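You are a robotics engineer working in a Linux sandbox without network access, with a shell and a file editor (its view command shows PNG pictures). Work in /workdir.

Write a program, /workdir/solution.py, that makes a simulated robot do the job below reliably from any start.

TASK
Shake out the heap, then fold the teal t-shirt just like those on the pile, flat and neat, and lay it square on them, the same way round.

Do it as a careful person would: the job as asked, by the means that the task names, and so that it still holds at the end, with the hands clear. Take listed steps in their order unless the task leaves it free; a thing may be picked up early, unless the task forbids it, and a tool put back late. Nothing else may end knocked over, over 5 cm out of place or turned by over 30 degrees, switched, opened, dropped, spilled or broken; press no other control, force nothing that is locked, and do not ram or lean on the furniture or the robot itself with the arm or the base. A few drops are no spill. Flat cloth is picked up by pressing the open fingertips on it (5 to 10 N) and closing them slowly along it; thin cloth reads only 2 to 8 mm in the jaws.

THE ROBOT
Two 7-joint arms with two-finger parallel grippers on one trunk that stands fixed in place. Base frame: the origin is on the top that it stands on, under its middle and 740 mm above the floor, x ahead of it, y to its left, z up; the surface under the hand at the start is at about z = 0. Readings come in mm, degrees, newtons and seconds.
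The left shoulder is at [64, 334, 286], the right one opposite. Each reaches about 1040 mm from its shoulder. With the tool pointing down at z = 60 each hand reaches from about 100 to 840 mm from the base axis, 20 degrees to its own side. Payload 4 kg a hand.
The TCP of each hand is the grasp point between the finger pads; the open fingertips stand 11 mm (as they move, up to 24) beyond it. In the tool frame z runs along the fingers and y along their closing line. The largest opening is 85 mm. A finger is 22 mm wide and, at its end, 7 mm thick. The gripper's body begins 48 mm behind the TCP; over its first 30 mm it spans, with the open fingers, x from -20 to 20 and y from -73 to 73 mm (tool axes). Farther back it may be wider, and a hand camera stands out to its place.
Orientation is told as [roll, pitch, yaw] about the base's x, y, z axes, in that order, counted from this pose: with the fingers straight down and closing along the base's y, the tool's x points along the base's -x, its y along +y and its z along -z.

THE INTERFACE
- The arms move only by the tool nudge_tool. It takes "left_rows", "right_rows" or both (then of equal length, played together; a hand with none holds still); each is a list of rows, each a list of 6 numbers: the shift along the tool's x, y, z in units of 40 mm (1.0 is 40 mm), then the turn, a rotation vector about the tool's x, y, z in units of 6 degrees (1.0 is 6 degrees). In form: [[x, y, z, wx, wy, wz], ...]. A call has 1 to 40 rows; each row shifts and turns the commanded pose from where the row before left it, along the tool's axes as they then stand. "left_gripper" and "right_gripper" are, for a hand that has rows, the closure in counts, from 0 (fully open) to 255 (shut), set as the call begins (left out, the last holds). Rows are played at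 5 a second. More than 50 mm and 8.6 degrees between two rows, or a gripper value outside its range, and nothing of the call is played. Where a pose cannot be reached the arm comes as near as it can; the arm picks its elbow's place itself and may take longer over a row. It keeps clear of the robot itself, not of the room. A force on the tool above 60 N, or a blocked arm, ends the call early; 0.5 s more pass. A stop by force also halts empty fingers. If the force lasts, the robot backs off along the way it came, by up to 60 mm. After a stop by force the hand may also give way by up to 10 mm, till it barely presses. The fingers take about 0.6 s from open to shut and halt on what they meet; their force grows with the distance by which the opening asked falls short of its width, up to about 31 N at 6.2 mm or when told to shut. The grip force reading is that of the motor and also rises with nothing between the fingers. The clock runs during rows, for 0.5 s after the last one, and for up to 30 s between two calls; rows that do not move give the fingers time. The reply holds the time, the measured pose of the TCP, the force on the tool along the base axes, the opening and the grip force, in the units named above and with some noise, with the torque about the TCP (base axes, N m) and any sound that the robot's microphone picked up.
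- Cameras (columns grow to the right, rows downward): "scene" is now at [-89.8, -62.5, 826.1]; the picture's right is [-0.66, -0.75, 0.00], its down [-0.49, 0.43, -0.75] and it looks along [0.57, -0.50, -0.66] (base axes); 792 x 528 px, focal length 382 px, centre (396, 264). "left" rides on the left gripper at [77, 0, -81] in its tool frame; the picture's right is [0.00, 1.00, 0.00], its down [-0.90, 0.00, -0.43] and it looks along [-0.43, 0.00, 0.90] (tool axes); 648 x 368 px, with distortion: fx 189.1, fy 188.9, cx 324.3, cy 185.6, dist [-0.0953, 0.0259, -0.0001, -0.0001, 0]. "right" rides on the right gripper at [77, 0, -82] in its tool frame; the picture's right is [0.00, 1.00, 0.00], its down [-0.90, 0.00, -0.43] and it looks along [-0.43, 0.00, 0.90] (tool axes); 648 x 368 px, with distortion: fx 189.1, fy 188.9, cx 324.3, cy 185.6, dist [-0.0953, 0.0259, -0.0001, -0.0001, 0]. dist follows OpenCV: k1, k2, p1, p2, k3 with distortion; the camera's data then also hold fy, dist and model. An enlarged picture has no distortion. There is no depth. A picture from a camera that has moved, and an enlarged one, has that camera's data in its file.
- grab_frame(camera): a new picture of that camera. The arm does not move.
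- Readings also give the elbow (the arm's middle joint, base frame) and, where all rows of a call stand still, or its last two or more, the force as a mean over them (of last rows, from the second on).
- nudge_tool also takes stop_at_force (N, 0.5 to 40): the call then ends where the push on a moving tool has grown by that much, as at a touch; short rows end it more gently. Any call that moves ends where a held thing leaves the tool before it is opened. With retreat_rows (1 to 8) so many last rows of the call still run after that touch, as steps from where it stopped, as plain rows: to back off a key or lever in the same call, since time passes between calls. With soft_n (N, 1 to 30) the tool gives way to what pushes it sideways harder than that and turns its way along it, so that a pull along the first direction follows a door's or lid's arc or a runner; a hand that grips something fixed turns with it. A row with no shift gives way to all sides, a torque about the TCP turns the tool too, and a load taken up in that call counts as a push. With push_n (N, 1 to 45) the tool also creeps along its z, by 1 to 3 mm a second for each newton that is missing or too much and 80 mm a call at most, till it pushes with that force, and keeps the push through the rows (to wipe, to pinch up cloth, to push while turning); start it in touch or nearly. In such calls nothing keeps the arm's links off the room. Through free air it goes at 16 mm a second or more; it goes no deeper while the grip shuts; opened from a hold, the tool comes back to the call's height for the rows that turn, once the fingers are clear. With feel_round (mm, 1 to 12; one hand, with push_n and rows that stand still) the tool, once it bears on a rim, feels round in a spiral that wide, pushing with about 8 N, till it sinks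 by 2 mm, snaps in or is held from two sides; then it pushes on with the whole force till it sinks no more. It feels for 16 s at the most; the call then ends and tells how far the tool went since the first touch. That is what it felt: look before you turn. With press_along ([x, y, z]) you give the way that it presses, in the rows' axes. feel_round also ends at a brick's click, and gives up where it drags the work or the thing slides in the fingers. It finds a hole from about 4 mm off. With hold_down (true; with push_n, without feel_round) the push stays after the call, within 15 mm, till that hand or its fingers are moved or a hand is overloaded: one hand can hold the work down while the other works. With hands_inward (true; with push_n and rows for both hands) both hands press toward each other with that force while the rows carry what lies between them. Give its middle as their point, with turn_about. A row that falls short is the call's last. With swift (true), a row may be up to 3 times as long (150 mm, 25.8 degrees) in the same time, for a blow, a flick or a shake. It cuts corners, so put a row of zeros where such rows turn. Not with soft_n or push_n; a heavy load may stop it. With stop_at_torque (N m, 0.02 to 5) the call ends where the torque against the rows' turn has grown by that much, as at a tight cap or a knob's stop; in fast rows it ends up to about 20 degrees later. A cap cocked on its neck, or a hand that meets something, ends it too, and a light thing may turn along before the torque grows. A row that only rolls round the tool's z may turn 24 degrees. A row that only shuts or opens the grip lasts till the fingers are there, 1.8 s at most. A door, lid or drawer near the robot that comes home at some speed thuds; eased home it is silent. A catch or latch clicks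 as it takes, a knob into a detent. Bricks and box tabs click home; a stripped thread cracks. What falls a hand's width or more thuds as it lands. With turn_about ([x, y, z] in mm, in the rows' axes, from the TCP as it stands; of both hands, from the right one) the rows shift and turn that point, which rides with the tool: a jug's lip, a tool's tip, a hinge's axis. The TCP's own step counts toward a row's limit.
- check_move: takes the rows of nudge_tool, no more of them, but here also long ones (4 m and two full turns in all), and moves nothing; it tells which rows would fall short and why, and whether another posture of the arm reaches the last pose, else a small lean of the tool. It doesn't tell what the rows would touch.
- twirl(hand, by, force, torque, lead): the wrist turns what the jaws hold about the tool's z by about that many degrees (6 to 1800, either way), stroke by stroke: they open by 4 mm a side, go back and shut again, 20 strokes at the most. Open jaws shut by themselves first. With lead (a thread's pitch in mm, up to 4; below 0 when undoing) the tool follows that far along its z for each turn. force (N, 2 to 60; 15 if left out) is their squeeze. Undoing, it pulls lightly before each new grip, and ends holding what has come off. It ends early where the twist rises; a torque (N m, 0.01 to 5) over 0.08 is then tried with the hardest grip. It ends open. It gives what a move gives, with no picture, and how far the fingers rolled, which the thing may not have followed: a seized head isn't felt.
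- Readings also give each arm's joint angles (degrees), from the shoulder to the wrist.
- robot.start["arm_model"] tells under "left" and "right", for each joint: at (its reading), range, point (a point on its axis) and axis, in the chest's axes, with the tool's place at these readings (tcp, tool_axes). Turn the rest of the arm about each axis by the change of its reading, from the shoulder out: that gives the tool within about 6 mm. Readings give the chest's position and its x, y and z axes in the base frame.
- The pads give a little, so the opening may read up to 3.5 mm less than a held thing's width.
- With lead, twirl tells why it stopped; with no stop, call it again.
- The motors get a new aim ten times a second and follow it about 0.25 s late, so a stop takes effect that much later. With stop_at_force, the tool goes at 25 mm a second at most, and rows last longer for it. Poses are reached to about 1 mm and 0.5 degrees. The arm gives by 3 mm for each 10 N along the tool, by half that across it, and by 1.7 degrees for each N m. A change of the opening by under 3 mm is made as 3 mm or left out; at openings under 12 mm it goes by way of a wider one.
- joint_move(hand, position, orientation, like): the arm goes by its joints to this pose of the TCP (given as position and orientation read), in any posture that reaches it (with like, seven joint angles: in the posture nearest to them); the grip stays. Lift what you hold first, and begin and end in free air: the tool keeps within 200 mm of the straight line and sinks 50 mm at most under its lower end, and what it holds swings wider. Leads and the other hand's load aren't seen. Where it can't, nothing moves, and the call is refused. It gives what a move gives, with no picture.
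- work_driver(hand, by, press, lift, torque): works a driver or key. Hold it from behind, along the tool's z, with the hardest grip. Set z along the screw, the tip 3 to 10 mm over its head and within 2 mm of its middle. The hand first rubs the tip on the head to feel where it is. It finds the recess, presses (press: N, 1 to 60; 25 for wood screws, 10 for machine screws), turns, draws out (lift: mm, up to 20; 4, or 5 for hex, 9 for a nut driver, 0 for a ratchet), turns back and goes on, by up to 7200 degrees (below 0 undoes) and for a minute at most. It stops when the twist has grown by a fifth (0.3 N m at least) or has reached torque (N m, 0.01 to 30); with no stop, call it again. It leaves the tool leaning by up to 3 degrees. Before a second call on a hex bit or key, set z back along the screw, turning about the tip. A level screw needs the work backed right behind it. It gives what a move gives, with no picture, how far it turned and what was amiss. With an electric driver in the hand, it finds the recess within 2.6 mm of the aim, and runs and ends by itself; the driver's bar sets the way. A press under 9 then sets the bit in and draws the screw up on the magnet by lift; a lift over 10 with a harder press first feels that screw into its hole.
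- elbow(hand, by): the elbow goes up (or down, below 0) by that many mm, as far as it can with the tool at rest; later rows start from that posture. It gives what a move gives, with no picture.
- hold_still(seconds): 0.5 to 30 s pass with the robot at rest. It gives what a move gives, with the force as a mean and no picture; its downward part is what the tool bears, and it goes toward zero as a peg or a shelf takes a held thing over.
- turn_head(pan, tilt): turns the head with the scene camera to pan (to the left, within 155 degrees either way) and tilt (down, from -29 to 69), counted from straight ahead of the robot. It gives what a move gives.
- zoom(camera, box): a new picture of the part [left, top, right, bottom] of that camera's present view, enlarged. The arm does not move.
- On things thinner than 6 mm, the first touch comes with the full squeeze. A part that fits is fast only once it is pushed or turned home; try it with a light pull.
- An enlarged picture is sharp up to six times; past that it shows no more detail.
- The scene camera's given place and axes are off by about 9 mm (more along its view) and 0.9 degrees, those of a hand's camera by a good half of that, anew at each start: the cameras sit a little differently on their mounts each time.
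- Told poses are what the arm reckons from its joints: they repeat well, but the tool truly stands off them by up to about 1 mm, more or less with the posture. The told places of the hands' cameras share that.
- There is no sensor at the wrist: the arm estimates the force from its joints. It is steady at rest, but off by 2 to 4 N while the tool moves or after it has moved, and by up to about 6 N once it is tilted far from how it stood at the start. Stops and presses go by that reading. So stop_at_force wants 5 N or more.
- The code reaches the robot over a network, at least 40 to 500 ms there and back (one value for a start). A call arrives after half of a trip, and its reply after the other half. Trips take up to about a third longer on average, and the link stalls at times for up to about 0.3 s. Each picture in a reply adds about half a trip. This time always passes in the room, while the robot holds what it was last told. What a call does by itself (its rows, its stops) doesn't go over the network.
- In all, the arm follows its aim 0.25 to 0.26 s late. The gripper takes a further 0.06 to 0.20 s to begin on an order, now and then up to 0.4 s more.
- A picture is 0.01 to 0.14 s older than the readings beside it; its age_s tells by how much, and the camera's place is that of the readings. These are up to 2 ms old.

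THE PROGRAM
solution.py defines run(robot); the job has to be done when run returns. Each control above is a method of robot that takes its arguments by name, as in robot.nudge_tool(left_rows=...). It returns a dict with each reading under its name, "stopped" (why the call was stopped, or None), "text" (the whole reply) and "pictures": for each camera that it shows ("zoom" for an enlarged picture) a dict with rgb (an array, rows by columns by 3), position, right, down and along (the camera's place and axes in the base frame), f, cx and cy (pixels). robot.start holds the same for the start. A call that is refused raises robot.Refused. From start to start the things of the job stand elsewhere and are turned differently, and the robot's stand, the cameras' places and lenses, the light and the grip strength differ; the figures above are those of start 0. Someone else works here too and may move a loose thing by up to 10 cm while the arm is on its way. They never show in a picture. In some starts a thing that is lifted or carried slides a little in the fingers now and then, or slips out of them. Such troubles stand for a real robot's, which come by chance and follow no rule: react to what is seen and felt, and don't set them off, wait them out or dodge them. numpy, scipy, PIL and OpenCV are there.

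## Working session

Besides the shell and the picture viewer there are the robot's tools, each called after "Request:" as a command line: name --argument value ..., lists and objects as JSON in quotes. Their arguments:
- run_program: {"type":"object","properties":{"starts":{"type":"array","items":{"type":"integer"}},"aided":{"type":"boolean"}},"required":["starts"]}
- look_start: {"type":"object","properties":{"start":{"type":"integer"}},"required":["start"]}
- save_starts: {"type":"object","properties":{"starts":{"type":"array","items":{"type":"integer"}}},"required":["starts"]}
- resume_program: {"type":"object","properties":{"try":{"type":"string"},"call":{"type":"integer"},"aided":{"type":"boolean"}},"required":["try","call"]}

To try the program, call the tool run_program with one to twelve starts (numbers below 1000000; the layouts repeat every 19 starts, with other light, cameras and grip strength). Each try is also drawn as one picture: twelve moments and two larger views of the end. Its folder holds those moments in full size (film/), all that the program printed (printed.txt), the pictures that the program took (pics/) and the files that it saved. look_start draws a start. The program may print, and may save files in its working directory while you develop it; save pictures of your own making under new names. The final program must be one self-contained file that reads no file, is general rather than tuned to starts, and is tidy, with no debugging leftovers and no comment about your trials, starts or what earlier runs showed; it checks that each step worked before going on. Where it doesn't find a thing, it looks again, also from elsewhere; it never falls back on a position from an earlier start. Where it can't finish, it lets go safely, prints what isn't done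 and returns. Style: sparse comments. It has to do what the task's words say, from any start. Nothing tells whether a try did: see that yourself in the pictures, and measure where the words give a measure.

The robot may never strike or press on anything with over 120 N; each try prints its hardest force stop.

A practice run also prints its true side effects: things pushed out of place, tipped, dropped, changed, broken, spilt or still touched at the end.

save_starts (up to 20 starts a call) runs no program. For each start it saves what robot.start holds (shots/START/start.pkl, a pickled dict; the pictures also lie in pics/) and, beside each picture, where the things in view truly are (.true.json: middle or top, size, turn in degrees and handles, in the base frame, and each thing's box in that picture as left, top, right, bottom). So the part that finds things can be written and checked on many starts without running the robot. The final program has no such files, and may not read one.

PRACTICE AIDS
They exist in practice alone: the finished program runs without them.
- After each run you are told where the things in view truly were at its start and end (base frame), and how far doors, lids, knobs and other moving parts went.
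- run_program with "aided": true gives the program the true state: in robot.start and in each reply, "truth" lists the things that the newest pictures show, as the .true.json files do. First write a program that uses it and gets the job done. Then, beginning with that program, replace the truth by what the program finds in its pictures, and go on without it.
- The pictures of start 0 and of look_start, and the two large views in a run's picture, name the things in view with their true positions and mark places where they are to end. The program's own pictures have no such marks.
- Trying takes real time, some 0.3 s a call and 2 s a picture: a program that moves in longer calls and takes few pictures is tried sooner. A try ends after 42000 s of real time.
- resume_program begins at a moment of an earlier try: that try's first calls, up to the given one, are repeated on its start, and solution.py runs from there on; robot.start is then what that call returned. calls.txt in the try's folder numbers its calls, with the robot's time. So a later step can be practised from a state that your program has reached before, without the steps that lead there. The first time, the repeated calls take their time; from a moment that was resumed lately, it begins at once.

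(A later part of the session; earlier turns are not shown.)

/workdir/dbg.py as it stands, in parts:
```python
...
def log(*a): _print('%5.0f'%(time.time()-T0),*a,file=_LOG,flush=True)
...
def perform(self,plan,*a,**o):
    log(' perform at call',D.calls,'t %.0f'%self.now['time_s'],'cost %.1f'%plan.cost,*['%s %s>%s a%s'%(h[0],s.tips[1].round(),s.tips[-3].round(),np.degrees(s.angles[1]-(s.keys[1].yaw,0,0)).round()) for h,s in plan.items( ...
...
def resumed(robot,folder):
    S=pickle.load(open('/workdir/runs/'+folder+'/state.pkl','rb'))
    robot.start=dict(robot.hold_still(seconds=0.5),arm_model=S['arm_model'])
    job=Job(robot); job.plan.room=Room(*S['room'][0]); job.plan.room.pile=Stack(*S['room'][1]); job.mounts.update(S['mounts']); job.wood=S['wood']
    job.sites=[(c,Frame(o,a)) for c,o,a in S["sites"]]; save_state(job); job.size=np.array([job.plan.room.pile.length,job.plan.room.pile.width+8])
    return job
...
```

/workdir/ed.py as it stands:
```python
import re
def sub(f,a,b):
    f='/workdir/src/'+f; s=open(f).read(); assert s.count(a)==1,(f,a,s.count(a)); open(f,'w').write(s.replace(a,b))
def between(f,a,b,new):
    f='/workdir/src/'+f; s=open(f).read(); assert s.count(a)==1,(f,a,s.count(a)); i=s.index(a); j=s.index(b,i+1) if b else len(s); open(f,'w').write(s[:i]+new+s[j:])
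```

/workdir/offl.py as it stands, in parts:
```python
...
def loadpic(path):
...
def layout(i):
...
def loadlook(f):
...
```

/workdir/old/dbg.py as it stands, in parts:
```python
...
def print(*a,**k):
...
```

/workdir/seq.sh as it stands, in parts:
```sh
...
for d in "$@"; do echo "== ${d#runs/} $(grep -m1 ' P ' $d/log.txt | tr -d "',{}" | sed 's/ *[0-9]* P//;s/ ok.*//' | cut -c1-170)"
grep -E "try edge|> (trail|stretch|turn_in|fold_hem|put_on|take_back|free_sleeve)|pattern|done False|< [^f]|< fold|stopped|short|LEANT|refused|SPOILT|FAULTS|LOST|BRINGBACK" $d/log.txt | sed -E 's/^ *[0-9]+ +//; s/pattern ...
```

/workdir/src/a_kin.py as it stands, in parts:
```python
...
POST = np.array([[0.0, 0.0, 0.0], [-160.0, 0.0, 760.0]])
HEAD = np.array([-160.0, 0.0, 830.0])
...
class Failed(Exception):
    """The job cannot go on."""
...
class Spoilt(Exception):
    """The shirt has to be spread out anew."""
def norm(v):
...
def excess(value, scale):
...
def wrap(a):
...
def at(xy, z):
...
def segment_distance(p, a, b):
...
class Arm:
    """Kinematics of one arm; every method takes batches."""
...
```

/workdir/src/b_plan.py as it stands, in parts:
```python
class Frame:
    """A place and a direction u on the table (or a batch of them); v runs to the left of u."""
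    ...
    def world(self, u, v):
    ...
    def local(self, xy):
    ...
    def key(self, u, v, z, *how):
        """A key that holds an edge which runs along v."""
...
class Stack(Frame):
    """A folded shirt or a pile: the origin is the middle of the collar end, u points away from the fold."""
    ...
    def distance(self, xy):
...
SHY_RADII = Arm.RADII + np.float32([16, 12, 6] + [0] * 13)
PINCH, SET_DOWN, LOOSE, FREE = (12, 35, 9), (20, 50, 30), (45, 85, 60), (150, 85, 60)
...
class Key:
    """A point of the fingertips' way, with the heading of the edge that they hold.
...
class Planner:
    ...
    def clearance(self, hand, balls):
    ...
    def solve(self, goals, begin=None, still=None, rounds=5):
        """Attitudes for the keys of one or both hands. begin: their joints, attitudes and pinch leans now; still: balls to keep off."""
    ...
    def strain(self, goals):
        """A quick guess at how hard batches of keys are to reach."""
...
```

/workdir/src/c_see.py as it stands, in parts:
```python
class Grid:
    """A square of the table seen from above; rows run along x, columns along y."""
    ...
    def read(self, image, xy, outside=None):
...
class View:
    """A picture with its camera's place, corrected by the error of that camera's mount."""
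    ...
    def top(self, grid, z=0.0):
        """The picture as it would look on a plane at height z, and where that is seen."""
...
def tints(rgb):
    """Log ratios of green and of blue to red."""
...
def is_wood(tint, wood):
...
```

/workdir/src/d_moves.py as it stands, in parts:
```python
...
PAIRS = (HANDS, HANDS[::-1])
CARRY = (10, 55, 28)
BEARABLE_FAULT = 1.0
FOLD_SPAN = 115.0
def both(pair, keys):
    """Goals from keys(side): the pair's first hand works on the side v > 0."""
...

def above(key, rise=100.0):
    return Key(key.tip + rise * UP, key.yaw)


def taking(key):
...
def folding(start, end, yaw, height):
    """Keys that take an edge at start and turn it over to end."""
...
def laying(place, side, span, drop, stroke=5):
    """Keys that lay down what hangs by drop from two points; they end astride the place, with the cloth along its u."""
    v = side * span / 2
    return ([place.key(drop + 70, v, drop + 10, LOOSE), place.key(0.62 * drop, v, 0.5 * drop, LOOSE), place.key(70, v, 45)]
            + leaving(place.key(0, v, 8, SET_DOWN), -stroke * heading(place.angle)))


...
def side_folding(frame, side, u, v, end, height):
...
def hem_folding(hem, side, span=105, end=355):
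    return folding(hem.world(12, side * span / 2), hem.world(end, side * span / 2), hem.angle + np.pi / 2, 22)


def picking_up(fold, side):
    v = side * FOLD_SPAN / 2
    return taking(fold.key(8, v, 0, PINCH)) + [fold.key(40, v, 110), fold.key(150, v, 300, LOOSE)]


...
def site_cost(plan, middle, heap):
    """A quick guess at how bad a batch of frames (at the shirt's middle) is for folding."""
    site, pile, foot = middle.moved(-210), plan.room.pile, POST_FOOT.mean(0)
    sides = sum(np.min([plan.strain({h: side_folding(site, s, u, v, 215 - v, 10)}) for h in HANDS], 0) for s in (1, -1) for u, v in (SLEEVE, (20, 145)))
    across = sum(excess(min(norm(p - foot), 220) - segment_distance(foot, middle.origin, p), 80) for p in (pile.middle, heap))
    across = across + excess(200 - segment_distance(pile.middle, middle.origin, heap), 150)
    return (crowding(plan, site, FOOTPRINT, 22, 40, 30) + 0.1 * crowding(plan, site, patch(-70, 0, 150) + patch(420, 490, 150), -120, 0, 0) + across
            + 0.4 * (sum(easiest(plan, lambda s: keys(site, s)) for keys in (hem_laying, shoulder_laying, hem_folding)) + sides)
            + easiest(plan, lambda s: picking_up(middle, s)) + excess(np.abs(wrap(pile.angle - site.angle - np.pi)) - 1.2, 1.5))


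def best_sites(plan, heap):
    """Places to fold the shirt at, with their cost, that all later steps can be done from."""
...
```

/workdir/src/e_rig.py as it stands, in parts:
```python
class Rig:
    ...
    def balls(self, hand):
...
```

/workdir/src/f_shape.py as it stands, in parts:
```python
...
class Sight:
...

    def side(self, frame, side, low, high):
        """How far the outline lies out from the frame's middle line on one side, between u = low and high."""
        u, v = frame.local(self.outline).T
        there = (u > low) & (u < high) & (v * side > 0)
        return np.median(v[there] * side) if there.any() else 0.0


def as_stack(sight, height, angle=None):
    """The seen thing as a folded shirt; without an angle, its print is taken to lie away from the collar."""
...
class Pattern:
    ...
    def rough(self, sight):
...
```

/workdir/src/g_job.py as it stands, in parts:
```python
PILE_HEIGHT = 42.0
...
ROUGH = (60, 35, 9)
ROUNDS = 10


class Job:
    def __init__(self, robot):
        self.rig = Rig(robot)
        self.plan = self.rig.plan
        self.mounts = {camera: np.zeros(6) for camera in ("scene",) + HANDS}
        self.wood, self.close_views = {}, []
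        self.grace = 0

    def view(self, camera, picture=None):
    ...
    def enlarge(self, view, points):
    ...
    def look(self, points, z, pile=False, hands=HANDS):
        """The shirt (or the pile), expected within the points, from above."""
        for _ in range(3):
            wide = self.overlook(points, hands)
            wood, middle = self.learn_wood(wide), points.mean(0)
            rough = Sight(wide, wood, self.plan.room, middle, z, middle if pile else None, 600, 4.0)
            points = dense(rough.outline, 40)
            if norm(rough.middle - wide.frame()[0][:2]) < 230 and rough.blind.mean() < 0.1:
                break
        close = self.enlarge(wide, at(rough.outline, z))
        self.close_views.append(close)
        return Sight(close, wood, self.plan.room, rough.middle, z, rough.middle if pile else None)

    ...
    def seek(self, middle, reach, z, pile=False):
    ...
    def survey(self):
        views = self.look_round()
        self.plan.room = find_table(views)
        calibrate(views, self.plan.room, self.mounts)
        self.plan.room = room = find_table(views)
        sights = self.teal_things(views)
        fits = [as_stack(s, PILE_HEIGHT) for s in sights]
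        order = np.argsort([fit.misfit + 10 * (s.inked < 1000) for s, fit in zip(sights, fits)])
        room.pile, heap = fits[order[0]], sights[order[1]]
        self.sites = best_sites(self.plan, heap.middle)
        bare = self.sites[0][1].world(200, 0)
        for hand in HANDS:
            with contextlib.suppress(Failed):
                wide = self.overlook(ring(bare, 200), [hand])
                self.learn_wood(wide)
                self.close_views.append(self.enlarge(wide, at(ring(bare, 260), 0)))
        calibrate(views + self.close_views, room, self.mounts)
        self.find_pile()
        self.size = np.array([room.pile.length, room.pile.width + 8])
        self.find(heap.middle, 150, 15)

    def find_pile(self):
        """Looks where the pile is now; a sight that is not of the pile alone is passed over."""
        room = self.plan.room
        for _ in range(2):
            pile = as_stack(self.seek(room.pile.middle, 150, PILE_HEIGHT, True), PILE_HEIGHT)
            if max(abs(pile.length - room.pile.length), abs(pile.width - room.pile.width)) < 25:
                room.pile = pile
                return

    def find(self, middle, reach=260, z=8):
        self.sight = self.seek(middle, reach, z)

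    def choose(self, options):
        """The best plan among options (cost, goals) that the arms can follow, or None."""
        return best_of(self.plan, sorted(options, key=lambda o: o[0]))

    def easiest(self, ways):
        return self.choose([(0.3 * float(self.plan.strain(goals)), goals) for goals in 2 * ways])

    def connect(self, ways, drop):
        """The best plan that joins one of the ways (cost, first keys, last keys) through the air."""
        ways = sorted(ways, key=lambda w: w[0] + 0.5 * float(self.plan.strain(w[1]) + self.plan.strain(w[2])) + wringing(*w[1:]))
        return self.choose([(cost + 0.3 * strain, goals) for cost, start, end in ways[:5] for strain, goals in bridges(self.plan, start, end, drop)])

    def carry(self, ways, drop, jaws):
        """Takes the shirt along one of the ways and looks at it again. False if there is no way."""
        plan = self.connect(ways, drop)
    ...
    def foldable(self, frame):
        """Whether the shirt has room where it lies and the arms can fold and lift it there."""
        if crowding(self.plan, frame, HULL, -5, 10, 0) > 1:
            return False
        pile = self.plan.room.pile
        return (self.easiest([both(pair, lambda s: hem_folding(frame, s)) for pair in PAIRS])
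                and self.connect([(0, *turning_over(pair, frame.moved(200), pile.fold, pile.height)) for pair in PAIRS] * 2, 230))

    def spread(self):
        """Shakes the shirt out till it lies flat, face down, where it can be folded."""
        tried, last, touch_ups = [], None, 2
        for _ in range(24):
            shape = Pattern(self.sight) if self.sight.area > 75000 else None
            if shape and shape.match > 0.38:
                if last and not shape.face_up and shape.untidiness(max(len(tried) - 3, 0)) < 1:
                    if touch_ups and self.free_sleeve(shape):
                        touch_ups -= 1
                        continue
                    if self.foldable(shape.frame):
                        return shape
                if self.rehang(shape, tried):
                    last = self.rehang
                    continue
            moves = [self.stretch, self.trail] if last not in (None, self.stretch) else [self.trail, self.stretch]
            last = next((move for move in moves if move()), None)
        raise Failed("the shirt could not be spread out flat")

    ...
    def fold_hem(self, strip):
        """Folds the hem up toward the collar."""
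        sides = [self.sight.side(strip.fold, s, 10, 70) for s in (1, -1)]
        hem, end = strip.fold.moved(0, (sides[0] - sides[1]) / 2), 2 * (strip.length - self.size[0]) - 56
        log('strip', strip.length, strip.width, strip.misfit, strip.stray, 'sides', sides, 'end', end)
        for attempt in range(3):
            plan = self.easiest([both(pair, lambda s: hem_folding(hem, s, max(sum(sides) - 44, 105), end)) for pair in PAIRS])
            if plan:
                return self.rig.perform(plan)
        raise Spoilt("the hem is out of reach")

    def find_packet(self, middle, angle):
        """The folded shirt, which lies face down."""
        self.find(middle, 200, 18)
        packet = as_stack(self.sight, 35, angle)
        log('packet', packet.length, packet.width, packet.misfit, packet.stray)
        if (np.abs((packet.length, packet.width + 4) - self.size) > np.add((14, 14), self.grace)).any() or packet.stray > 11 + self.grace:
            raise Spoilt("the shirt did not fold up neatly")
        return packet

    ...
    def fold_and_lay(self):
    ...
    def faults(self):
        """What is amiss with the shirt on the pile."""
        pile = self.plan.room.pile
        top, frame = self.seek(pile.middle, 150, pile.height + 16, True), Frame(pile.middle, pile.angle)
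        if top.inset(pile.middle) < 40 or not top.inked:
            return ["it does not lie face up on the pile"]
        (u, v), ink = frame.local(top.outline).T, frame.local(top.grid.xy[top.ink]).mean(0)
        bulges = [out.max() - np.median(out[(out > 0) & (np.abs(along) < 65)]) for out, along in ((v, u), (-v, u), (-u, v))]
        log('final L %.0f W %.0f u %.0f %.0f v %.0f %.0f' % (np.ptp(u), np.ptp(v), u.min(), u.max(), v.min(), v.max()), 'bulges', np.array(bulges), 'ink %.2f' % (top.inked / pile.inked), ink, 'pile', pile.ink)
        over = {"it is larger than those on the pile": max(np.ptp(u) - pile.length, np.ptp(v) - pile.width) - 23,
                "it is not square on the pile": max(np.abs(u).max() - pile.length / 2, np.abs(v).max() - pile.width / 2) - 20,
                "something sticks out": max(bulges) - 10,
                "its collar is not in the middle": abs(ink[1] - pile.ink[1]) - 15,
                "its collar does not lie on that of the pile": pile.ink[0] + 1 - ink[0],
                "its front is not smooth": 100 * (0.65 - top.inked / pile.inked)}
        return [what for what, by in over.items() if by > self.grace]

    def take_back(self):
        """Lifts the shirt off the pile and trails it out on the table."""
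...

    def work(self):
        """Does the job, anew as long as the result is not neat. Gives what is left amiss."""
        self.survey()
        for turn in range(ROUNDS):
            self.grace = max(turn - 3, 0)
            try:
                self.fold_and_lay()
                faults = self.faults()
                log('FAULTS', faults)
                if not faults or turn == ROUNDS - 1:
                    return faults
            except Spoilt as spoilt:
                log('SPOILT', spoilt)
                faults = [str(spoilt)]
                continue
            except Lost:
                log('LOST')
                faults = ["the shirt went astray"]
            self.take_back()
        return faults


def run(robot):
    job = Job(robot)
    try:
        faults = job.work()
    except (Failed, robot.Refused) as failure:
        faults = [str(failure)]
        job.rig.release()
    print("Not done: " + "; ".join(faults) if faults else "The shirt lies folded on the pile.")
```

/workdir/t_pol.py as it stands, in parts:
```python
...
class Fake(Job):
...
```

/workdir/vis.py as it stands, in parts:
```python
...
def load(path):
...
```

View /workdir/v/a.png

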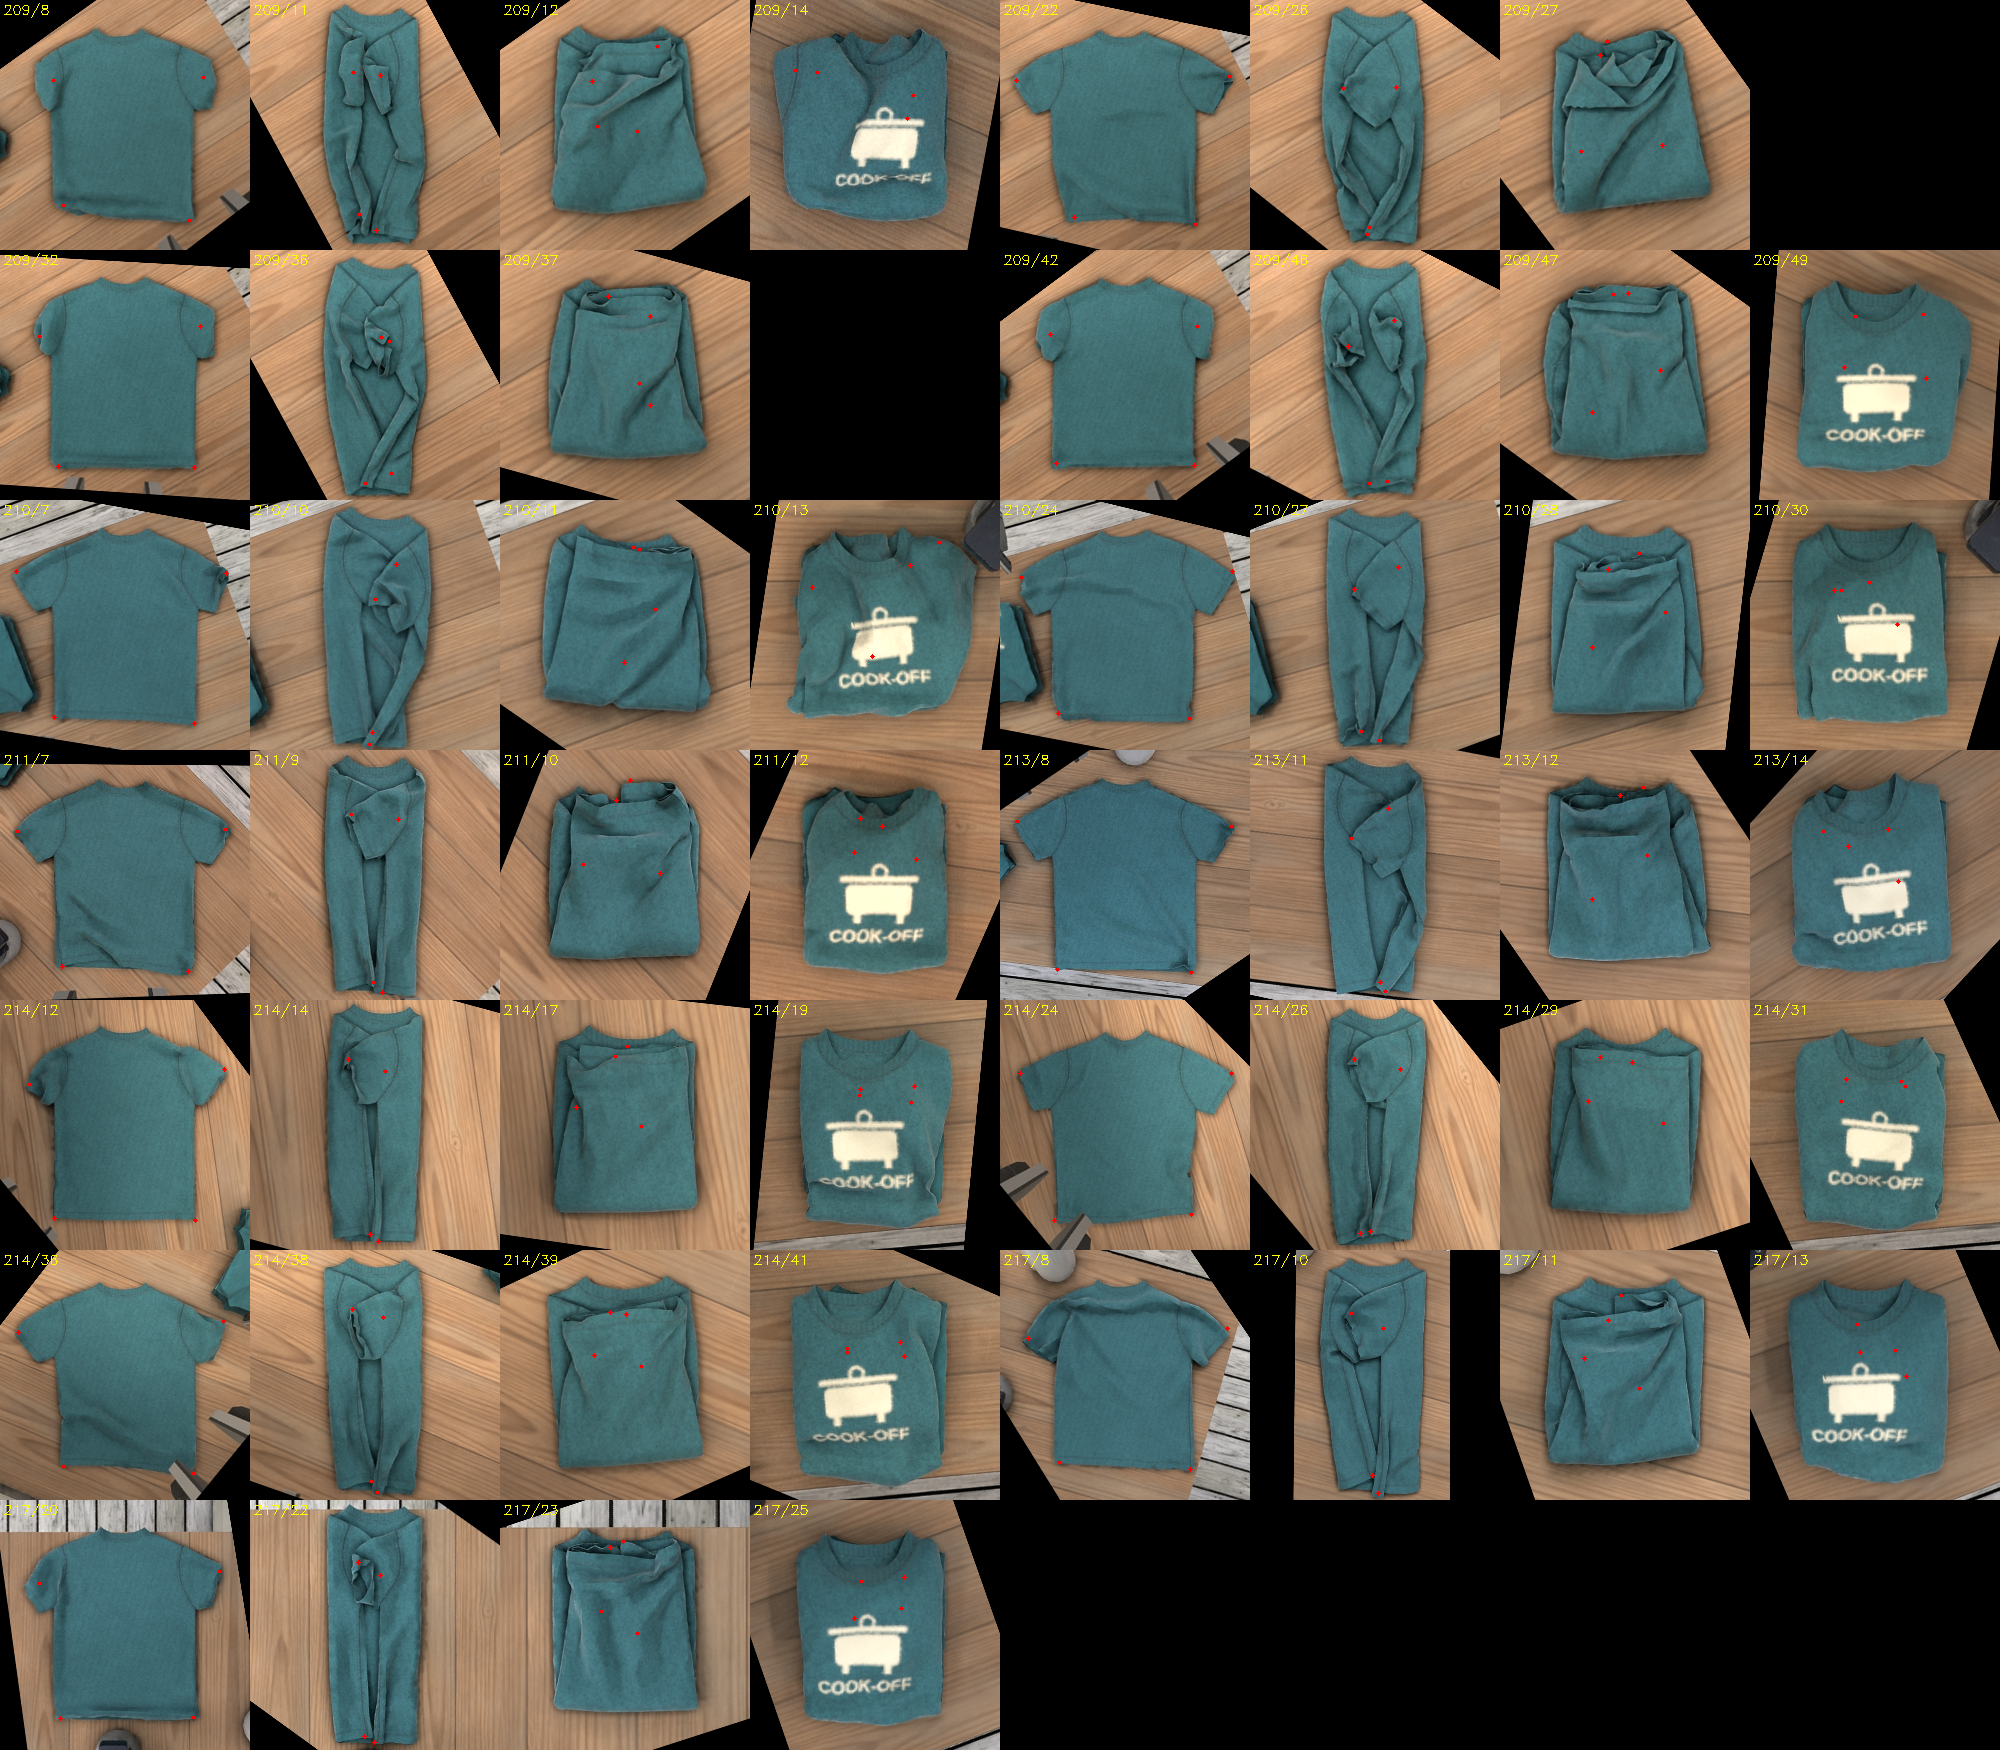

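```bash
cd /workdir && cat > t_side.py <<'E'
from t_why import *
def one(i):
    Pl=layout(i); out=[]
    for c,o,a in pickle.load(open('sites.pkl','rb'))[i][:2]:
        f=Frame(o,a); row='L%d %s %.0f'%(i,f.world(210,0).round(),np.degrees(a))
        for side in (1,-1):
            row+=' |'
            for play,carry in (((12,35,9),CARRY),((30,45,9),(30,60,28)),((60,45,9),(60,60,35)),((85,55,9),(85,65,40))):
                res=[]
                for p in PAIRS*2:
                    g=dict(zip(p,[side_folding(f,side,*c,10) for c in ((15,143,29),(318,231,-7))]))
                    for keys in g.values():
                        for k in keys:
                            if k.play==(12,35,9): k.play=play
                            elif k.play==CARRY: k.play=carry
                    r=Pl.solve(g); res.append((r.fault,r.cost))
                b=min(res); row+=' %5s'%('%.1f'%b[1] if b[0]==0 else 'x%.0f'%b[0])
        out.append(row)
    return '\n'.join(out)
if __name__=='__main__':
    with Pool(2) as p:
        for r in p.map(one,[0,1,4,5,6,9,11,12,13,18],1): print(r)
E
OMP_NUM_THREADS=1 python3 t_side.py; for d in runs/040*; do grep -E " packet | final |SPOILT the shirt" $d/log.txt | sed -E 's/^ *[0-9]+ //; s/(\.[0-9])[0-9]+/\1/g; s/ bulges.*//' | tr '\n' ' ' | sed 's/packet/\n'${d: -3}' packet/g'; done; echo; grep -h LAID runs/040*/printed.txt | sed -E 's/.*neck/neck/; s/ \[.it.*//' | tr '\n' ';'
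```

```text
L0 [ 542. -354.] 15 |    x8   0.5   0.4   0.3 |   x73   x75   x39   0.9
L0 [ 519. -359.] -161 |  x102   x99   x62   x33 |   x42   0.5   0.4   0.3
L1 [ 406. -275.] 26 |   0.4   0.4   0.4   0.3 |   x10   0.5   0.7   0.5
L1 [ 335. -372.] -3 |   0.4   0.4   0.4   0.3 |   x24    x0   0.7   1.1
L4 [347. 370.] 3 |   x27   x17   0.6   0.7 |   0.3   0.3   0.2   0.5
L4 [ 345. -403.] -10 |   0.3   0.4   0.4   0.4 |   x17   x18   x10   0.9
L5 [-420. -117.] 164 |   1.4   0.6   0.5   0.4 |   0.1   0.1   0.1   0.1
L5 [-360. -130.] 189 |   1.2   1.0   0.6   0.5 |   0.1   0.1   0.1   0.1
L6 [ 443. -284.] 13 |   0.2   0.2   0.3   0.3 |   x21   0.5   0.6   0.4
L6 [ 507. -315.] 36 |   0.6   0.4   0.3   0.3 |   x81   x40   x35   0.7
L9 [346. 347.] -2 |   x35   1.2   0.6   0.8 |   0.3   0.3   0.3   0.3
L9 [349. 356.] 180 |   0.5   0.3   0.2   0.2 |   x58    x9   1.2   0.6
L11 [ 441. -298.] 8 |   0.3   0.3   0.3   0.3 |   x19   1.0   0.4   0.4
L11 [ 489. -268.] 33 |   0.4   0.3   0.2   0.2 |   x53   0.9   0.6   0.6
L12 [352. 355.] -0 |   x39   1.0   0.8   0.9 |   0.3   0.4   0.3   0.2
L12 [358. 238.] -0 |   0.3   0.3   0.3   0.3 |   0.1   0.1   0.1   0.1
L13 [ 549. -315.] 23 |    x9   0.4   0.3   0.3 |   x77   x77   x73   1.8
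L13 [ 514. -351.] -0 |   0.3   0.3   0.3   0.3 |   x29   x10   1.0   0.5
L18 [ 326. -173.] -20 |   0.0   0.0   0.0   0.0 |   0.7   0.5   0.3   0.2
L18 [ 317. -222.] -45 |   0.0   0.0   0.0   0.0 |   0.1   0.1   0.1   0.1

209 packet 216.9 165.6 4.8 9.8 final L 228 W 208 u -115 113 v -88 120 
209 packet 206.9 167.2 4.8 11.6 SPOILT the shirt did not fold up neatly 
209 packet 209.0 171.0 4.6 11.2 SPOILT the shirt did not fold up neatly 
209 packet 206.4 179.1 3.4 4.5 final L 228 W 208 u -116 111 v -115 93 
210 packet 216.8 186.7 6.2 8.5 final L 226 W 224 u -111 114 v -120 104 
210 packet 222.1 172.5 3.9 4.2 final L 238 W 185 u -117 122 v -87 98 
211 packet 209.0 175.2 3.9 3.2 final L 221 W 174 u -118 103 v -87 86 
213 packet 215.8 181.3 4.4 5.3 final L 236 W 190 u -116 120 v -91 99 
214 packet 218.1 165.3 2.8 5.0 
214 packet 217.5 165.4 2.8 4.5 final L 237 W 182 u -124 114 v -93 89 
214 packet 219.0 171.7 3.6 2.3 
214 packet 219.3 171.7 3.7 2.1 final L 239 W 180 u -126 113 v -85 95 
214 packet 222.6 170.8 3.0 2.4 final L 246 W 186 u -133 113 v -87 99 
215 packet 219.3 171.3 4.9 5.9 final L 235 W 184 u -121 115 v -94 90 
217 packet 220.7 181.8 3.8 2.9 final L 242 W 191 u -129 112 v -88 103 
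217 packet 213.7 168.2 2.5 3.0 final L 232 W 178 u -121 111 v -85 93 
220 packet 212.2 177.2 4.5 8.2 final L 234 W 182 u -114 120 v -95 88 
221 packet 218.5 174.3 4.0 2.2 final L 238 W 198 u -120 118 v -108 90 
221 packet 208.1 174.0 2.5 3.1 final L 227 W 180 u -122 106 v -92 88 
223 packet 213.5 173.3 3.2 2.9 final L 233 W 178 u -116 117 v -90 88 
227 packet 211.6 169.8 2.1 2.0 final L 227 W 175 u -117 110 v -86 89 
neck [100. -20.] top 87.0;neck [98. -7.] top 83.0;neck [107.  -3.] top 83.0;neck [114.   4.] top 86.0 [];neck [ 76. -13.] top 90.0 [];neck [103.  24.] top 83.0 [];neck [104.   5.] top 87.0;neck [97. -9.] top 81.0;neck [100.  21.] top 83.0;neck [103.  -4.] top 86.0 [];neck [105.   5.] top 86.0;neck [100.   3.] top 87.0 [];neck [114.   0.] top 82.0 [];neck [102.   5.] top 81.0;neck [89. -5.] top 84.0 [];neck [103. -10.] top 85.0 [];neck [98.  5.] top 81.0 [];
```

```bash
cd /workdir && grep -h "refused" runs/040*/log.txt | sed -E 's/^ *[0-9]+ +//' | cut -c1-200 | sort | uniq -c; grep -n -m12 -A1 -E "refused" runs/040_start214/log.txt | grep -E "travel|perform" | cut -c1-200; grep -h -B1 -A1 -E "stopped" runs/040*/log.txt | cut -c1-220; python3 - <<'E'
from offl import *
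for d in sorted(glob.glob('runs/03[89]*')+glob.glob('runs/040*')):
    for f in sorted(glob.glob(d+'/look*.pkl')):
        L=pickle.load(open(f,'rb'))
        if L['z']<50: continue
        s=loadlook(f); p=s.room.pile; F=Frame(p.middle,p.angle)
        g=np.gradient(cv2.GaussianBlur(s.ink.astype('f4'),(0,0),1.5)); z=(g[0]+1j*g[1]); tilt=np.degrees(wrap(np.angle((z**4).sum())-4*p.angle)/4)
        ink=F.local(s.grid.xy[s.ink]).mean(0); n=F.local(np.array(s.truth['neck']))
        print(d[-3:],'tilt %.0f ink %.0f pred %.0f neck %.0f'%(tilt,ink[1],ink[1]+2.2*tilt,n[1]),end=' | ')
E
```

```text
     24 refused joint_move it found no way there; nothing moved
114- 4121   travel left False off 37 [149.  29. -24.  57.   6.  96. -17.] [142.  64. -17.  36.  14.  87. -53.]
117- 4126   travel left False off 37 [149.  29. -24.  58.   6.  96. -16.] [142.  64. -17.  36.  14.  87. -53.]
120- 4129   travel left False off 32 [147.  31.  -8.  63.   6. 100. -61.] [142.  64. -17.  36.  14.  87. -53.]
123- 4134   travel left False off 32 [147.  31.  -9.  63.   6. 100. -61.] [142.  64. -17.  36.  14.  87. -53.]
126- 4137   travel left False off 45 [139.  21. -19.  64.   2.  96.  -9.] [142.  64. -17.  36.  14.  87. -53.]
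  424  perform at call 39 t 93 cost 0.3 r [ 400. -314.    0.]>[ 460. -312.   12.] a[-3.  1. -1.] l [309. 139.   0.]>[  24. -160.   12.] a[-10.  -3.  -2.]
  495   stopped 48 nudge_tool stopped in row 1 (right hand): the held thing left the tool; the commanded pose is now the measured one
  496   short 48 [('right', array([-0.,  2.,  1.])), ('left', array([ 1., -1.,  1.]))] [('right', [399.3, -312.5, 26.5], [4.1, 34.0, 2.6, 127.6, -6.5, 17.6, 10.2], [0.2, -0.3, 0.2], 'free 64'), ('left', [309.1, 138.7, 26
--
  610  perform at call 49 t 135 cost 0.4 r [ 344. -213.    0.]>[ 118. -228.   12.] a[-1. -2.  1.] l [328. 254.   0.]>[120. 241.  12.] a[3. 6. 3.]
  696   stopped 58 nudge_tool stopped in row 1 (left hand): the held thing left the tool; the commanded pose is now the measured one
  696   short 58 [('right', array([1., 2., 2.])), ('left', array([-0., -1.,  1.]))] [('right', [345.2, -210.3, 27.9], [28.6, 33.0, 7.5, 130.6, -11.1, 18.8, -6.5], [2.0, 0.9, 3.0], 'free 65'), ('left', [327.6, 251.3, 27.4
171 tilt -3 ink -0 pred -7 neck -10 | 173 tilt -4 ink -10 pred -18 neck -21 | 176 tilt 4 ink 18 pred 27 neck 12 | 180 tilt 1 ink 0 pred 2 neck -1 | 183 tilt -1 ink 1 pred -2 neck 4 | 184 tilt -1 ink -10 pred -12 neck -5 | 186 tilt 4 ink -2 pred 6 neck 1 | 187 tilt 1 ink -5 pred -2 neck -16 | 188 tilt 0 ink 17 pred 17 neck 4 | 189 tilt 4 ink -4 pred 4 neck 2 | 190 tilt 4 ink 9 pred 18 neck 13 | 193 tilt 0 ink -5 pred -5 neck -16 | 194 tilt 4 ink -6 pred 4 neck 3 | 195 tilt -1 ink -2 pred -4 neck -8 | 196 tilt 1 ink -7 pred -4 neck -13 | 197 tilt 4 ink 2 pred 10 neck 13 | 199 tilt 0 ink 2 pred 3 neck 10 | 200 tilt -3 ink 5 pred -0 neck -3 | 202 tilt -3 ink -6 pred -12 neck -7 | 204 tilt 3 ink 4 pred 11 neck 12 | 209 tilt -8 ink -12 pred -28 neck -20 | 209 tilt 1 ink -2 pred -1 neck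 -7 | 210 tilt 4 ink -11 pred -2 neck -3 | 210 tilt 2 ink -5 pred -1 neck 4 | 211 tilt 0 ink -4 pred -4 neck -13 | 213 tilt 8 ink -2 pred 15 neck 24 | 214 tilt 1 ink 12 pred 15 neck 5 | 214 tilt -5 ink -4 pred -16 neck -9 | 214 tilt 5 ink 17 pred 27 neck 21 | 215 tilt 3 ink -7 pred -0 neck -4 | 217 tilt 1 ink 15 pred 18 neck 5 | 217 tilt 1 ink 10 pred 12 neck 3 | 220 tilt 3 ink 0 pred 8 neck 0 | 221 tilt 0 ink -3 pred -2 neck 5 | 221 tilt -2 ink 3 pred -1 neck -5 | 223 tilt 2 ink -2 pred 3 neck -10 | 227 tilt 2 ink 7 pred 12 neck 5 | 
```

```bash
cd /workdir && for n in $(grep -B1 "refused" runs/040_start2*/log.txt | grep perform | sed -E 's/(runs[^/]*\/[^/]*).*call ([0-9]+) .*/\1:\2/'); do echo $n; done > /tmp/pl.txt; python3 - <<'E'
from offl import *
for l in open('/tmp/pl.txt'):
    d,n=l.strip().split(':'); P=layout(int(d[-3:])); S=pickle.load(open('%s/plan%03d.pkl'%(d,int(n)),'rb'))
    B={h:P.arms[h].balls(s['way'][0]) for h,s in S.items()}
    print(d[-3:],n,[(h,np.degrees(s['way'][0]).round(),round(float(P.clearance(h,B[h]))),'post %.0f head %.0f'%((segment_distance(B[h],*POST)-Arm.RADII-40).min(),(norm(B[h]-HEAD)-Arm.RADII-140).min())) for h,s in S.items()])
    if len(B)==2:
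        dd=norm(B['left'][:,None]-B['right'][None])-SHY_RADII[:,None]-SHY_RADII; o=np.argsort(dd.ravel())[:4]; print('   ',[(int(k//16),int(k%16),round(float(dd.ravel()[k]))) for k in o])
E
grep -c "refused" runs/040*/log.txt | tr '\n' ' '
```

```text
214 247 [('right', array([168.,  47., -11.,  77.,  38.,  61.,  73.]), 64, 'post 175 head 163'), ('left', array([142.,  64., -17.,  36.,  14.,  87., -53.]), 47, 'post 47 head 163')]
    [(12, 10, 16), (12, 14, 20), (11, 13, 24), (11, 10, 24)]
214 412 [('right', array([171.,  43.,  -9.,  84.,  30.,  66.,  56.]), 51, 'post 183 head 157'), ('left', array([139.,  53.,   2.,  56.,   0.,  76., -31.]), 18, 'post 18 head 100')]
    [(11, 10, 16), (11, 13, 17), (12, 10, 17), (12, 14, 21)]
214 570 [('right', array([165.,  35., -21.,  99.,  15.,  60.,  12.]), 36, 'post 152 head 116'), ('left', array([ 140.,   57.,   53.,   68.,  -53.,   64., -107.]), 13, 'post 13 head 122')]
    [(6, 4, 44), (6, 1, 46), (6, 2, 49), (6, 5, 52)]
218 250 [('left', array([ 49.,  60., -20.,  57.,  16.,  32.,  -7.]), 147, 'post 229 head 357'), ('right', array([  68.,   23.,    2.,  131.,   36.,   48., -135.]), 138, 'post 158 head 161')]
    [(4, 6, 54), (3, 6, 60), (2, 6, 67), (6, 9, 76)]
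runs/040_start209/log.txt:0 runs/040_start210/log.txt:0 runs/040_start211/log.txt:0 runs/040_start213/log.txt:1 runs/040_start214/log.txt:22 runs/040_start215/log.txt:0 runs/040_start217/log.txt:0 runs/040_start218/log.txt:1 runs/040_start220/log.txt:0 runs/040_start221/log.txt:0 runs/040_start223/log.txt:0 runs/040_start227/log.txt:0 
```

```bash
cd /workdir && python3 - <<'E'
from ed import *
sub('d_moves.py',"    across = across + excess(200 - segment_distance(pile.middle, middle.origin, heap), 150)\n","")
sub('d_moves.py',"""    return folding(hem.world(12, side * span / 2), hem.world(end, side * span / 2), hem.angle + np.pi / 2, 22)
""","""    v = side * span / 2
    return [hem.key(12, v + 15 * side, 100)] + folding(hem.world(12, v), hem.world(end, v), hem.angle + np.pi / 2, 22)[1:]
""")
sub('d_moves.py',"    return taking(fold.key(8, v, 0, PINCH)) + [fold.key(40, v, 110),","    return [fold.key(8, v + 15 * side, 100), fold.key(8, v, 0, PINCH), fold.key(40, v, 110),")
sub('d_moves.py',"def above(key,",'''def loosened(goals, play):
    """The goals with at least that much play wherever they have some."""
    return {h: [Key(k.tip, k.yaw, k.play and tuple(np.maximum(k.play, play)), k.speed, k.twist) for k in keys] for h, keys in goals.items()}


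def above(key,''')
sub('d_moves.py',"CARRY = (10, 55, 28)\n","CARRY = (10, 60, 35)\nLATITUDES = ((0, 0, 0), (30, 45, 9), (60, 45, 9), (85, 55, 9))\n")
between('g_job.py','    def easiest(self, ways):','    def connect(','''    def easiest(self, ways, latitudes=LATITUDES):
        """The best plan for one of the ways, with the hands turned no more than is needed."""
        plans = (self.choose([(0.3 * float(self.plan.strain(goals)), loosened(goals, play)) for goals in 2 * ways]) for play in latitudes)
        return next(filter(None, plans), None)

''')
sub('g_job.py',"hem_folding(frame, s)) for pair in PAIRS])","hem_folding(frame, s)) for pair in PAIRS], LATITUDES[:2])")
between('g_job.py','        for attempt in range(3):\n            plan = self.easiest([both(pair, lambda s: hem_folding(hem','    def find_packet','''        plan = self.easiest([both(pair, lambda s: hem_folding(hem, s, max(sum(sides) - 44, 105), end)) for pair in PAIRS])
        if not plan:
            raise Spoilt("the hem is out of reach")
        return self.rig.perform(plan)

''')
sub('g_job.py',"self.size = np.array([room.pile.length, room.pile.width + 8])","self.size = np.array([room.pile.length + 2, room.pile.width + 8])")
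sub('g_job.py',"(np.abs((packet.length, packet.width + 4) - self.size) > np.add((14, 14), self.grace)).any() or packet.stray > 11 + self.grace",
 "(np.abs((packet.length - 2, packet.width + 6) - self.size) > np.add((10, 15), self.grace)).any() or packet.stray > 11 + self.grace")
sub('g_job.py',"max(np.ptp(u) - pile.length, np.ptp(v) - pile.width) - 23","max(np.ptp(u) - pile.length - 2, np.ptp(v) - pile.width) - 23")
sub('g_job.py','''                "its collar is not in the middle": abs(ink[1] - pile.ink[1]) - 15,
''','''                "it lies askew": 2 * (abs(np.degrees(top.slant(pile.angle))) - 6),
                "its collar is not in the middle": abs(ink[1] - pile.ink[1]) - 16,
''')
sub('f_shape.py',"    def side(self, frame, side, low, high):",'''    def slant(self, angle):
        """How far the lines of the print are turned from a direction."""
        dx, dy = np.gradient(cv2.GaussianBlur(self.ink.astype(np.float32), (0, 0), 1.5))
        return wrap(np.angle(((dx + 1j * dy) ** 4).sum()) - 4 * angle) / 4

    def side(self, frame, side, low, high):''')
sub('g_job.py','raise Failed("the shirt could not be spread out flat")','raise Spoilt("the shirt could not be spread out flat")')
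# notice a pile that has been moved
sub('g_job.py',"        close = self.enlarge(wide, at(rough.outline, z))\n","        self.wide, close = wide, self.enlarge(wide, at(rough.outline, z))\n")
between('g_job.py','    def find_pile(self):','    def choose(','''    def find_pile(self):
        """Looks where the pile is now; a sight that is not of the pile alone is passed over."""
        room = self.plan.room
        for _ in range(2):
            pile = as_stack(self.seek(room.pile.middle, 150, PILE_HEIGHT, True), PILE_HEIGHT)
            if max(abs(pile.length - room.pile.length), abs(pile.width - room.pile.width)) < 25:
                room.pile = pile
                return

    def pile_left(self):
        """Whether the last wide picture shows bare table where the pile was."""
        pile, grid = self.plan.room.pile, Grid(self.plan.room.pile.middle, 160, 4.0)
        rgb, seen = self.wide.top(grid, pile.height)
        there = seen & (pile.distance(grid.xy) < -12)
        return (is_wood(tints(rgb), self.wood[self.wide.camera]) & there).sum() * grid.cell ** 2 > 2500

    def find(self, middle, reach=260, z=8):
        self.sight = self.seek(middle, reach, z)
        if self.pile_left():
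            before = self.plan.room.pile.middle
            self.find_pile()
            if norm(self.plan.room.pile.middle - before) > 15:
                self.sites = best_sites(self.plan, middle)
                self.sight = self.seek(middle, reach, z)

''')
between('g_job.py','    def work(self):','def run(','''    def work(self):
        """Does the job, anew as long as the result is not neat. Gives what is left amiss."""
        self.survey()
        for turn in itertools.count(1):
            self.grace, laid = max(turn - 4, 0), True
            try:
                self.fold_and_lay()
                faults = self.faults()
                log('FAULTS', faults)
            except Spoilt as spoilt:
                log('SPOILT', spoilt)
                faults, laid = [str(spoilt)], False
            except Lost as lost:
                log('LOST')
                faults = [str(lost)]
            if not faults or turn == ROUNDS or self.rig.now["time_s"] > TIME_LIMIT:
                return faults
            if laid:
                self.take_back()


''')
sub('g_job.py',"ROUNDS = 10\n","ROUNDS, TIME_LIMIT = 12, 6000.0\n")
sub('g_job.py',"        self.grace = 0\n","        self.sites = self.size = self.sight = self.wide = None\n        self.grace = 0\n")
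s=open('dbg.py').read()
s=s.replace("job.size=np.array([job.plan.room.pile.length,","job.size=np.array([job.plan.room.pile.length+2,")
open('dbg.py','w').write(s)
E
./mk.sh; cat > t_side.py <<'E'
from t_pol import *
from multiprocessing import Pool
def one(i):
    j=Fake(i,None); out=[]
    for c,f in j.sites[:2]:
        row='L%d %s %.0f'%(i,f.world(210,0).round(),np.degrees(f.angle))
        for side in (1,-1):
            keys=[side_folding(f,side,*c,10) for c in ((15,143,29),(318,231,-7))]; t=time.time()
            p=j.easiest([dict(zip(pair,keys)) for pair in PAIRS])
            row+=' | '+(' '.join(str((np.degrees(wrap(2*(s.angles[[1,-3],0]-s.keys[1].yaw))/2)).round().astype(int))+str(np.degrees(s.angles[[1,-3],1]).round().astype(int)) for s in p.values()) if p else 'NONE')+' %.0fs'%(time.time()-t)
        out.append(row)
    return '\n'.join(out)
if __name__=='__main__':
    with Pool(2) as p:
        for r in p.map(one,[0,1,4,6,9,11,12,13],1): print(r)
E
OMP_NUM_THREADS=1 python3 t_side.py; ls runs/040_start215/pics | head -30 | tr '\n' ' '
```

```text
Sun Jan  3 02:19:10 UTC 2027
L0 [ 542. -354.] 15 | [ 3 -1][-6 -2] [  9 -30][-11  45] 2s | [81 57][47 31] [15  3][21 18] 2s
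L0 [ 519. -359.] -161 | NONE 3s | [-10 -26][-16 -45] [-1 -1][-2 -2] 1s
L1 [ 406. -275.] 26 | [-1  0][-27 -23] [ 1 -2][-7  7] 0s | [30 30][-42 -24] [4 0][-8 17] 1s
L1 [ 335. -372.] -3 | [-2 -1][-10 -29] [0 0][-6 -4] 0s | [40  1][-37 -26] [ 2 48][15  4] 4s
L4 [347. 370.] 3 | [-38 -22][-37 -35] [-4 -2][9 9] 2s | [ 0 -7][ -5 -23] [-5  2][-3 -1] 0s
L4 [ 345. -403.] -10 | [2 4][  0 -21] [-1  1][-4  2] 0s | [47  8][-36 -17] [ 3 36][28 31] 2s
L6 [ 443. -284.] 13 | [-1 -5][-16 -16] [  2 -12][ -2 -21] 0s | [30  1][45 16] [-10   9][20  5] 1s
L6 [ 507. -315.] 36 | [-11  11][ -7 -35] [ 4 -2][-14  -2] 1s | [60 33][45 29] [-12  -2][15  0] 2s
L9 [346. 347.] -2 | [-30  -6][-41 -40] [6 0][  4 -11] 1s | [-8 -5][ -8 -28] [1 1][ 0 -7] 1s
L9 [349. 356.] 180 | [-4  5][ 8 33] [-1 -1][ -4 -21] 0s | [44 38][45 34] [-2  7][ -1 -21] 3s
L11 [ 441. -298.] 8 | [3 0][-5 -7] [-2 -1][ 3 11] 0s | [39 32][31 15] [14 12][-6  6] 2s
L11 [ 489. -268.] 33 | [-1 -4][-16  -4] [  0 -12][  4 -29] 0s | [30  7][45  6] [ 0 10][ 7 15] 2s
L12 [352. 355.] -0 | [-30   0][-40 -23] [  5 -12][8 4] 2s | [-2  2][-14 -17] [ 1 -3][-2 12] 0s
L12 [358. 238.] -0 | [-1  4][-19 -19] [ 1 -1][7 6] 0s | [-1  3][ -1 -20] [1 2][-2  4] 0s
L13 [ 549. -315.] 23 | [-5  1][-8  1] [ -6 -26][ -3 -43] 2s | [60 43][45 20] [ 8 -7][ 3 10] 2s
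L13 [ 514. -351.] -0 | [-2  2][2 0] [ 2 -1][-8 -4] 0s | [60 -9][34 -3] [10 12][ 2 17] 2s
000_left.json 000_left.png 000_right.json 000_right.png 000_scene.json 000_scene.png 002_scene.json 002_scene.png 004_scene.json 004_scene.png 006_scene.json 006_scene.png 008_scene.json 008_scene.png 010_scene.json 010_scene.png 014_left.json 014_left.png 015_zoom.json 015_zoom.png 018_right.json 018_right.png 019_zoom.json 019_zoom.png 022_left.json 022_left.png 023_zoom.json 023_zoom.png 027_right.json 027_right.png 
```

```bash
cd /workdir && OMP_NUM_THREADS=1 python3 - <<'E'
from offl import *
for d in sorted(glob.glob('runs/040*')+glob.glob('runs/038*')):
    res=[];mv=[]
    for f in sorted(glob.glob(d+'/look*.pkl'))[3:14]:
        L=pickle.load(open(f,'rb'))
        if not L['room'][1]: continue
        g=glob.glob('%s/pics/%03d_%s.png'%(d,L['call']-1,L['cam']))
        if not g: continue
        wide=View(loadpic(g[0]),L['cam'],L['mounts'],L['balls'])
        for out,shift in ((res,0),(mv,50)):
            pile=Stack(*L['room'][1]); pile=Stack(pile.world(0,shift),*L['room'][1][1:]); grid=Grid(pile.middle,160,4.0)
            rgb,seen=wide.top(grid,42); there=seen&(pile.distance(grid.xy)<-12)
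            out.append(int((is_wood(tints(rgb),L['wood'])&there).sum()*16))
    print(d[-3:],res,mv)
E
```

```text
171 [0, 0] [4624, 4560]
173 [] []
176 [] []
179 [] []
180 [0] [0]
182 [0] [3376]
183 [0] [0]
184 [] []
186 [] []
187 [0] [7568]
188 [0] [7440]
189 [] []
209 [0] [0]
210 [] []
211 [] []
213 [] []
214 [0, 0, 0] [7424, 0, 0]
215 [] []
217 [] []
218 [] []
220 [0] [2512]
221 [] []
223 [0] [6960]
227 [] []
```

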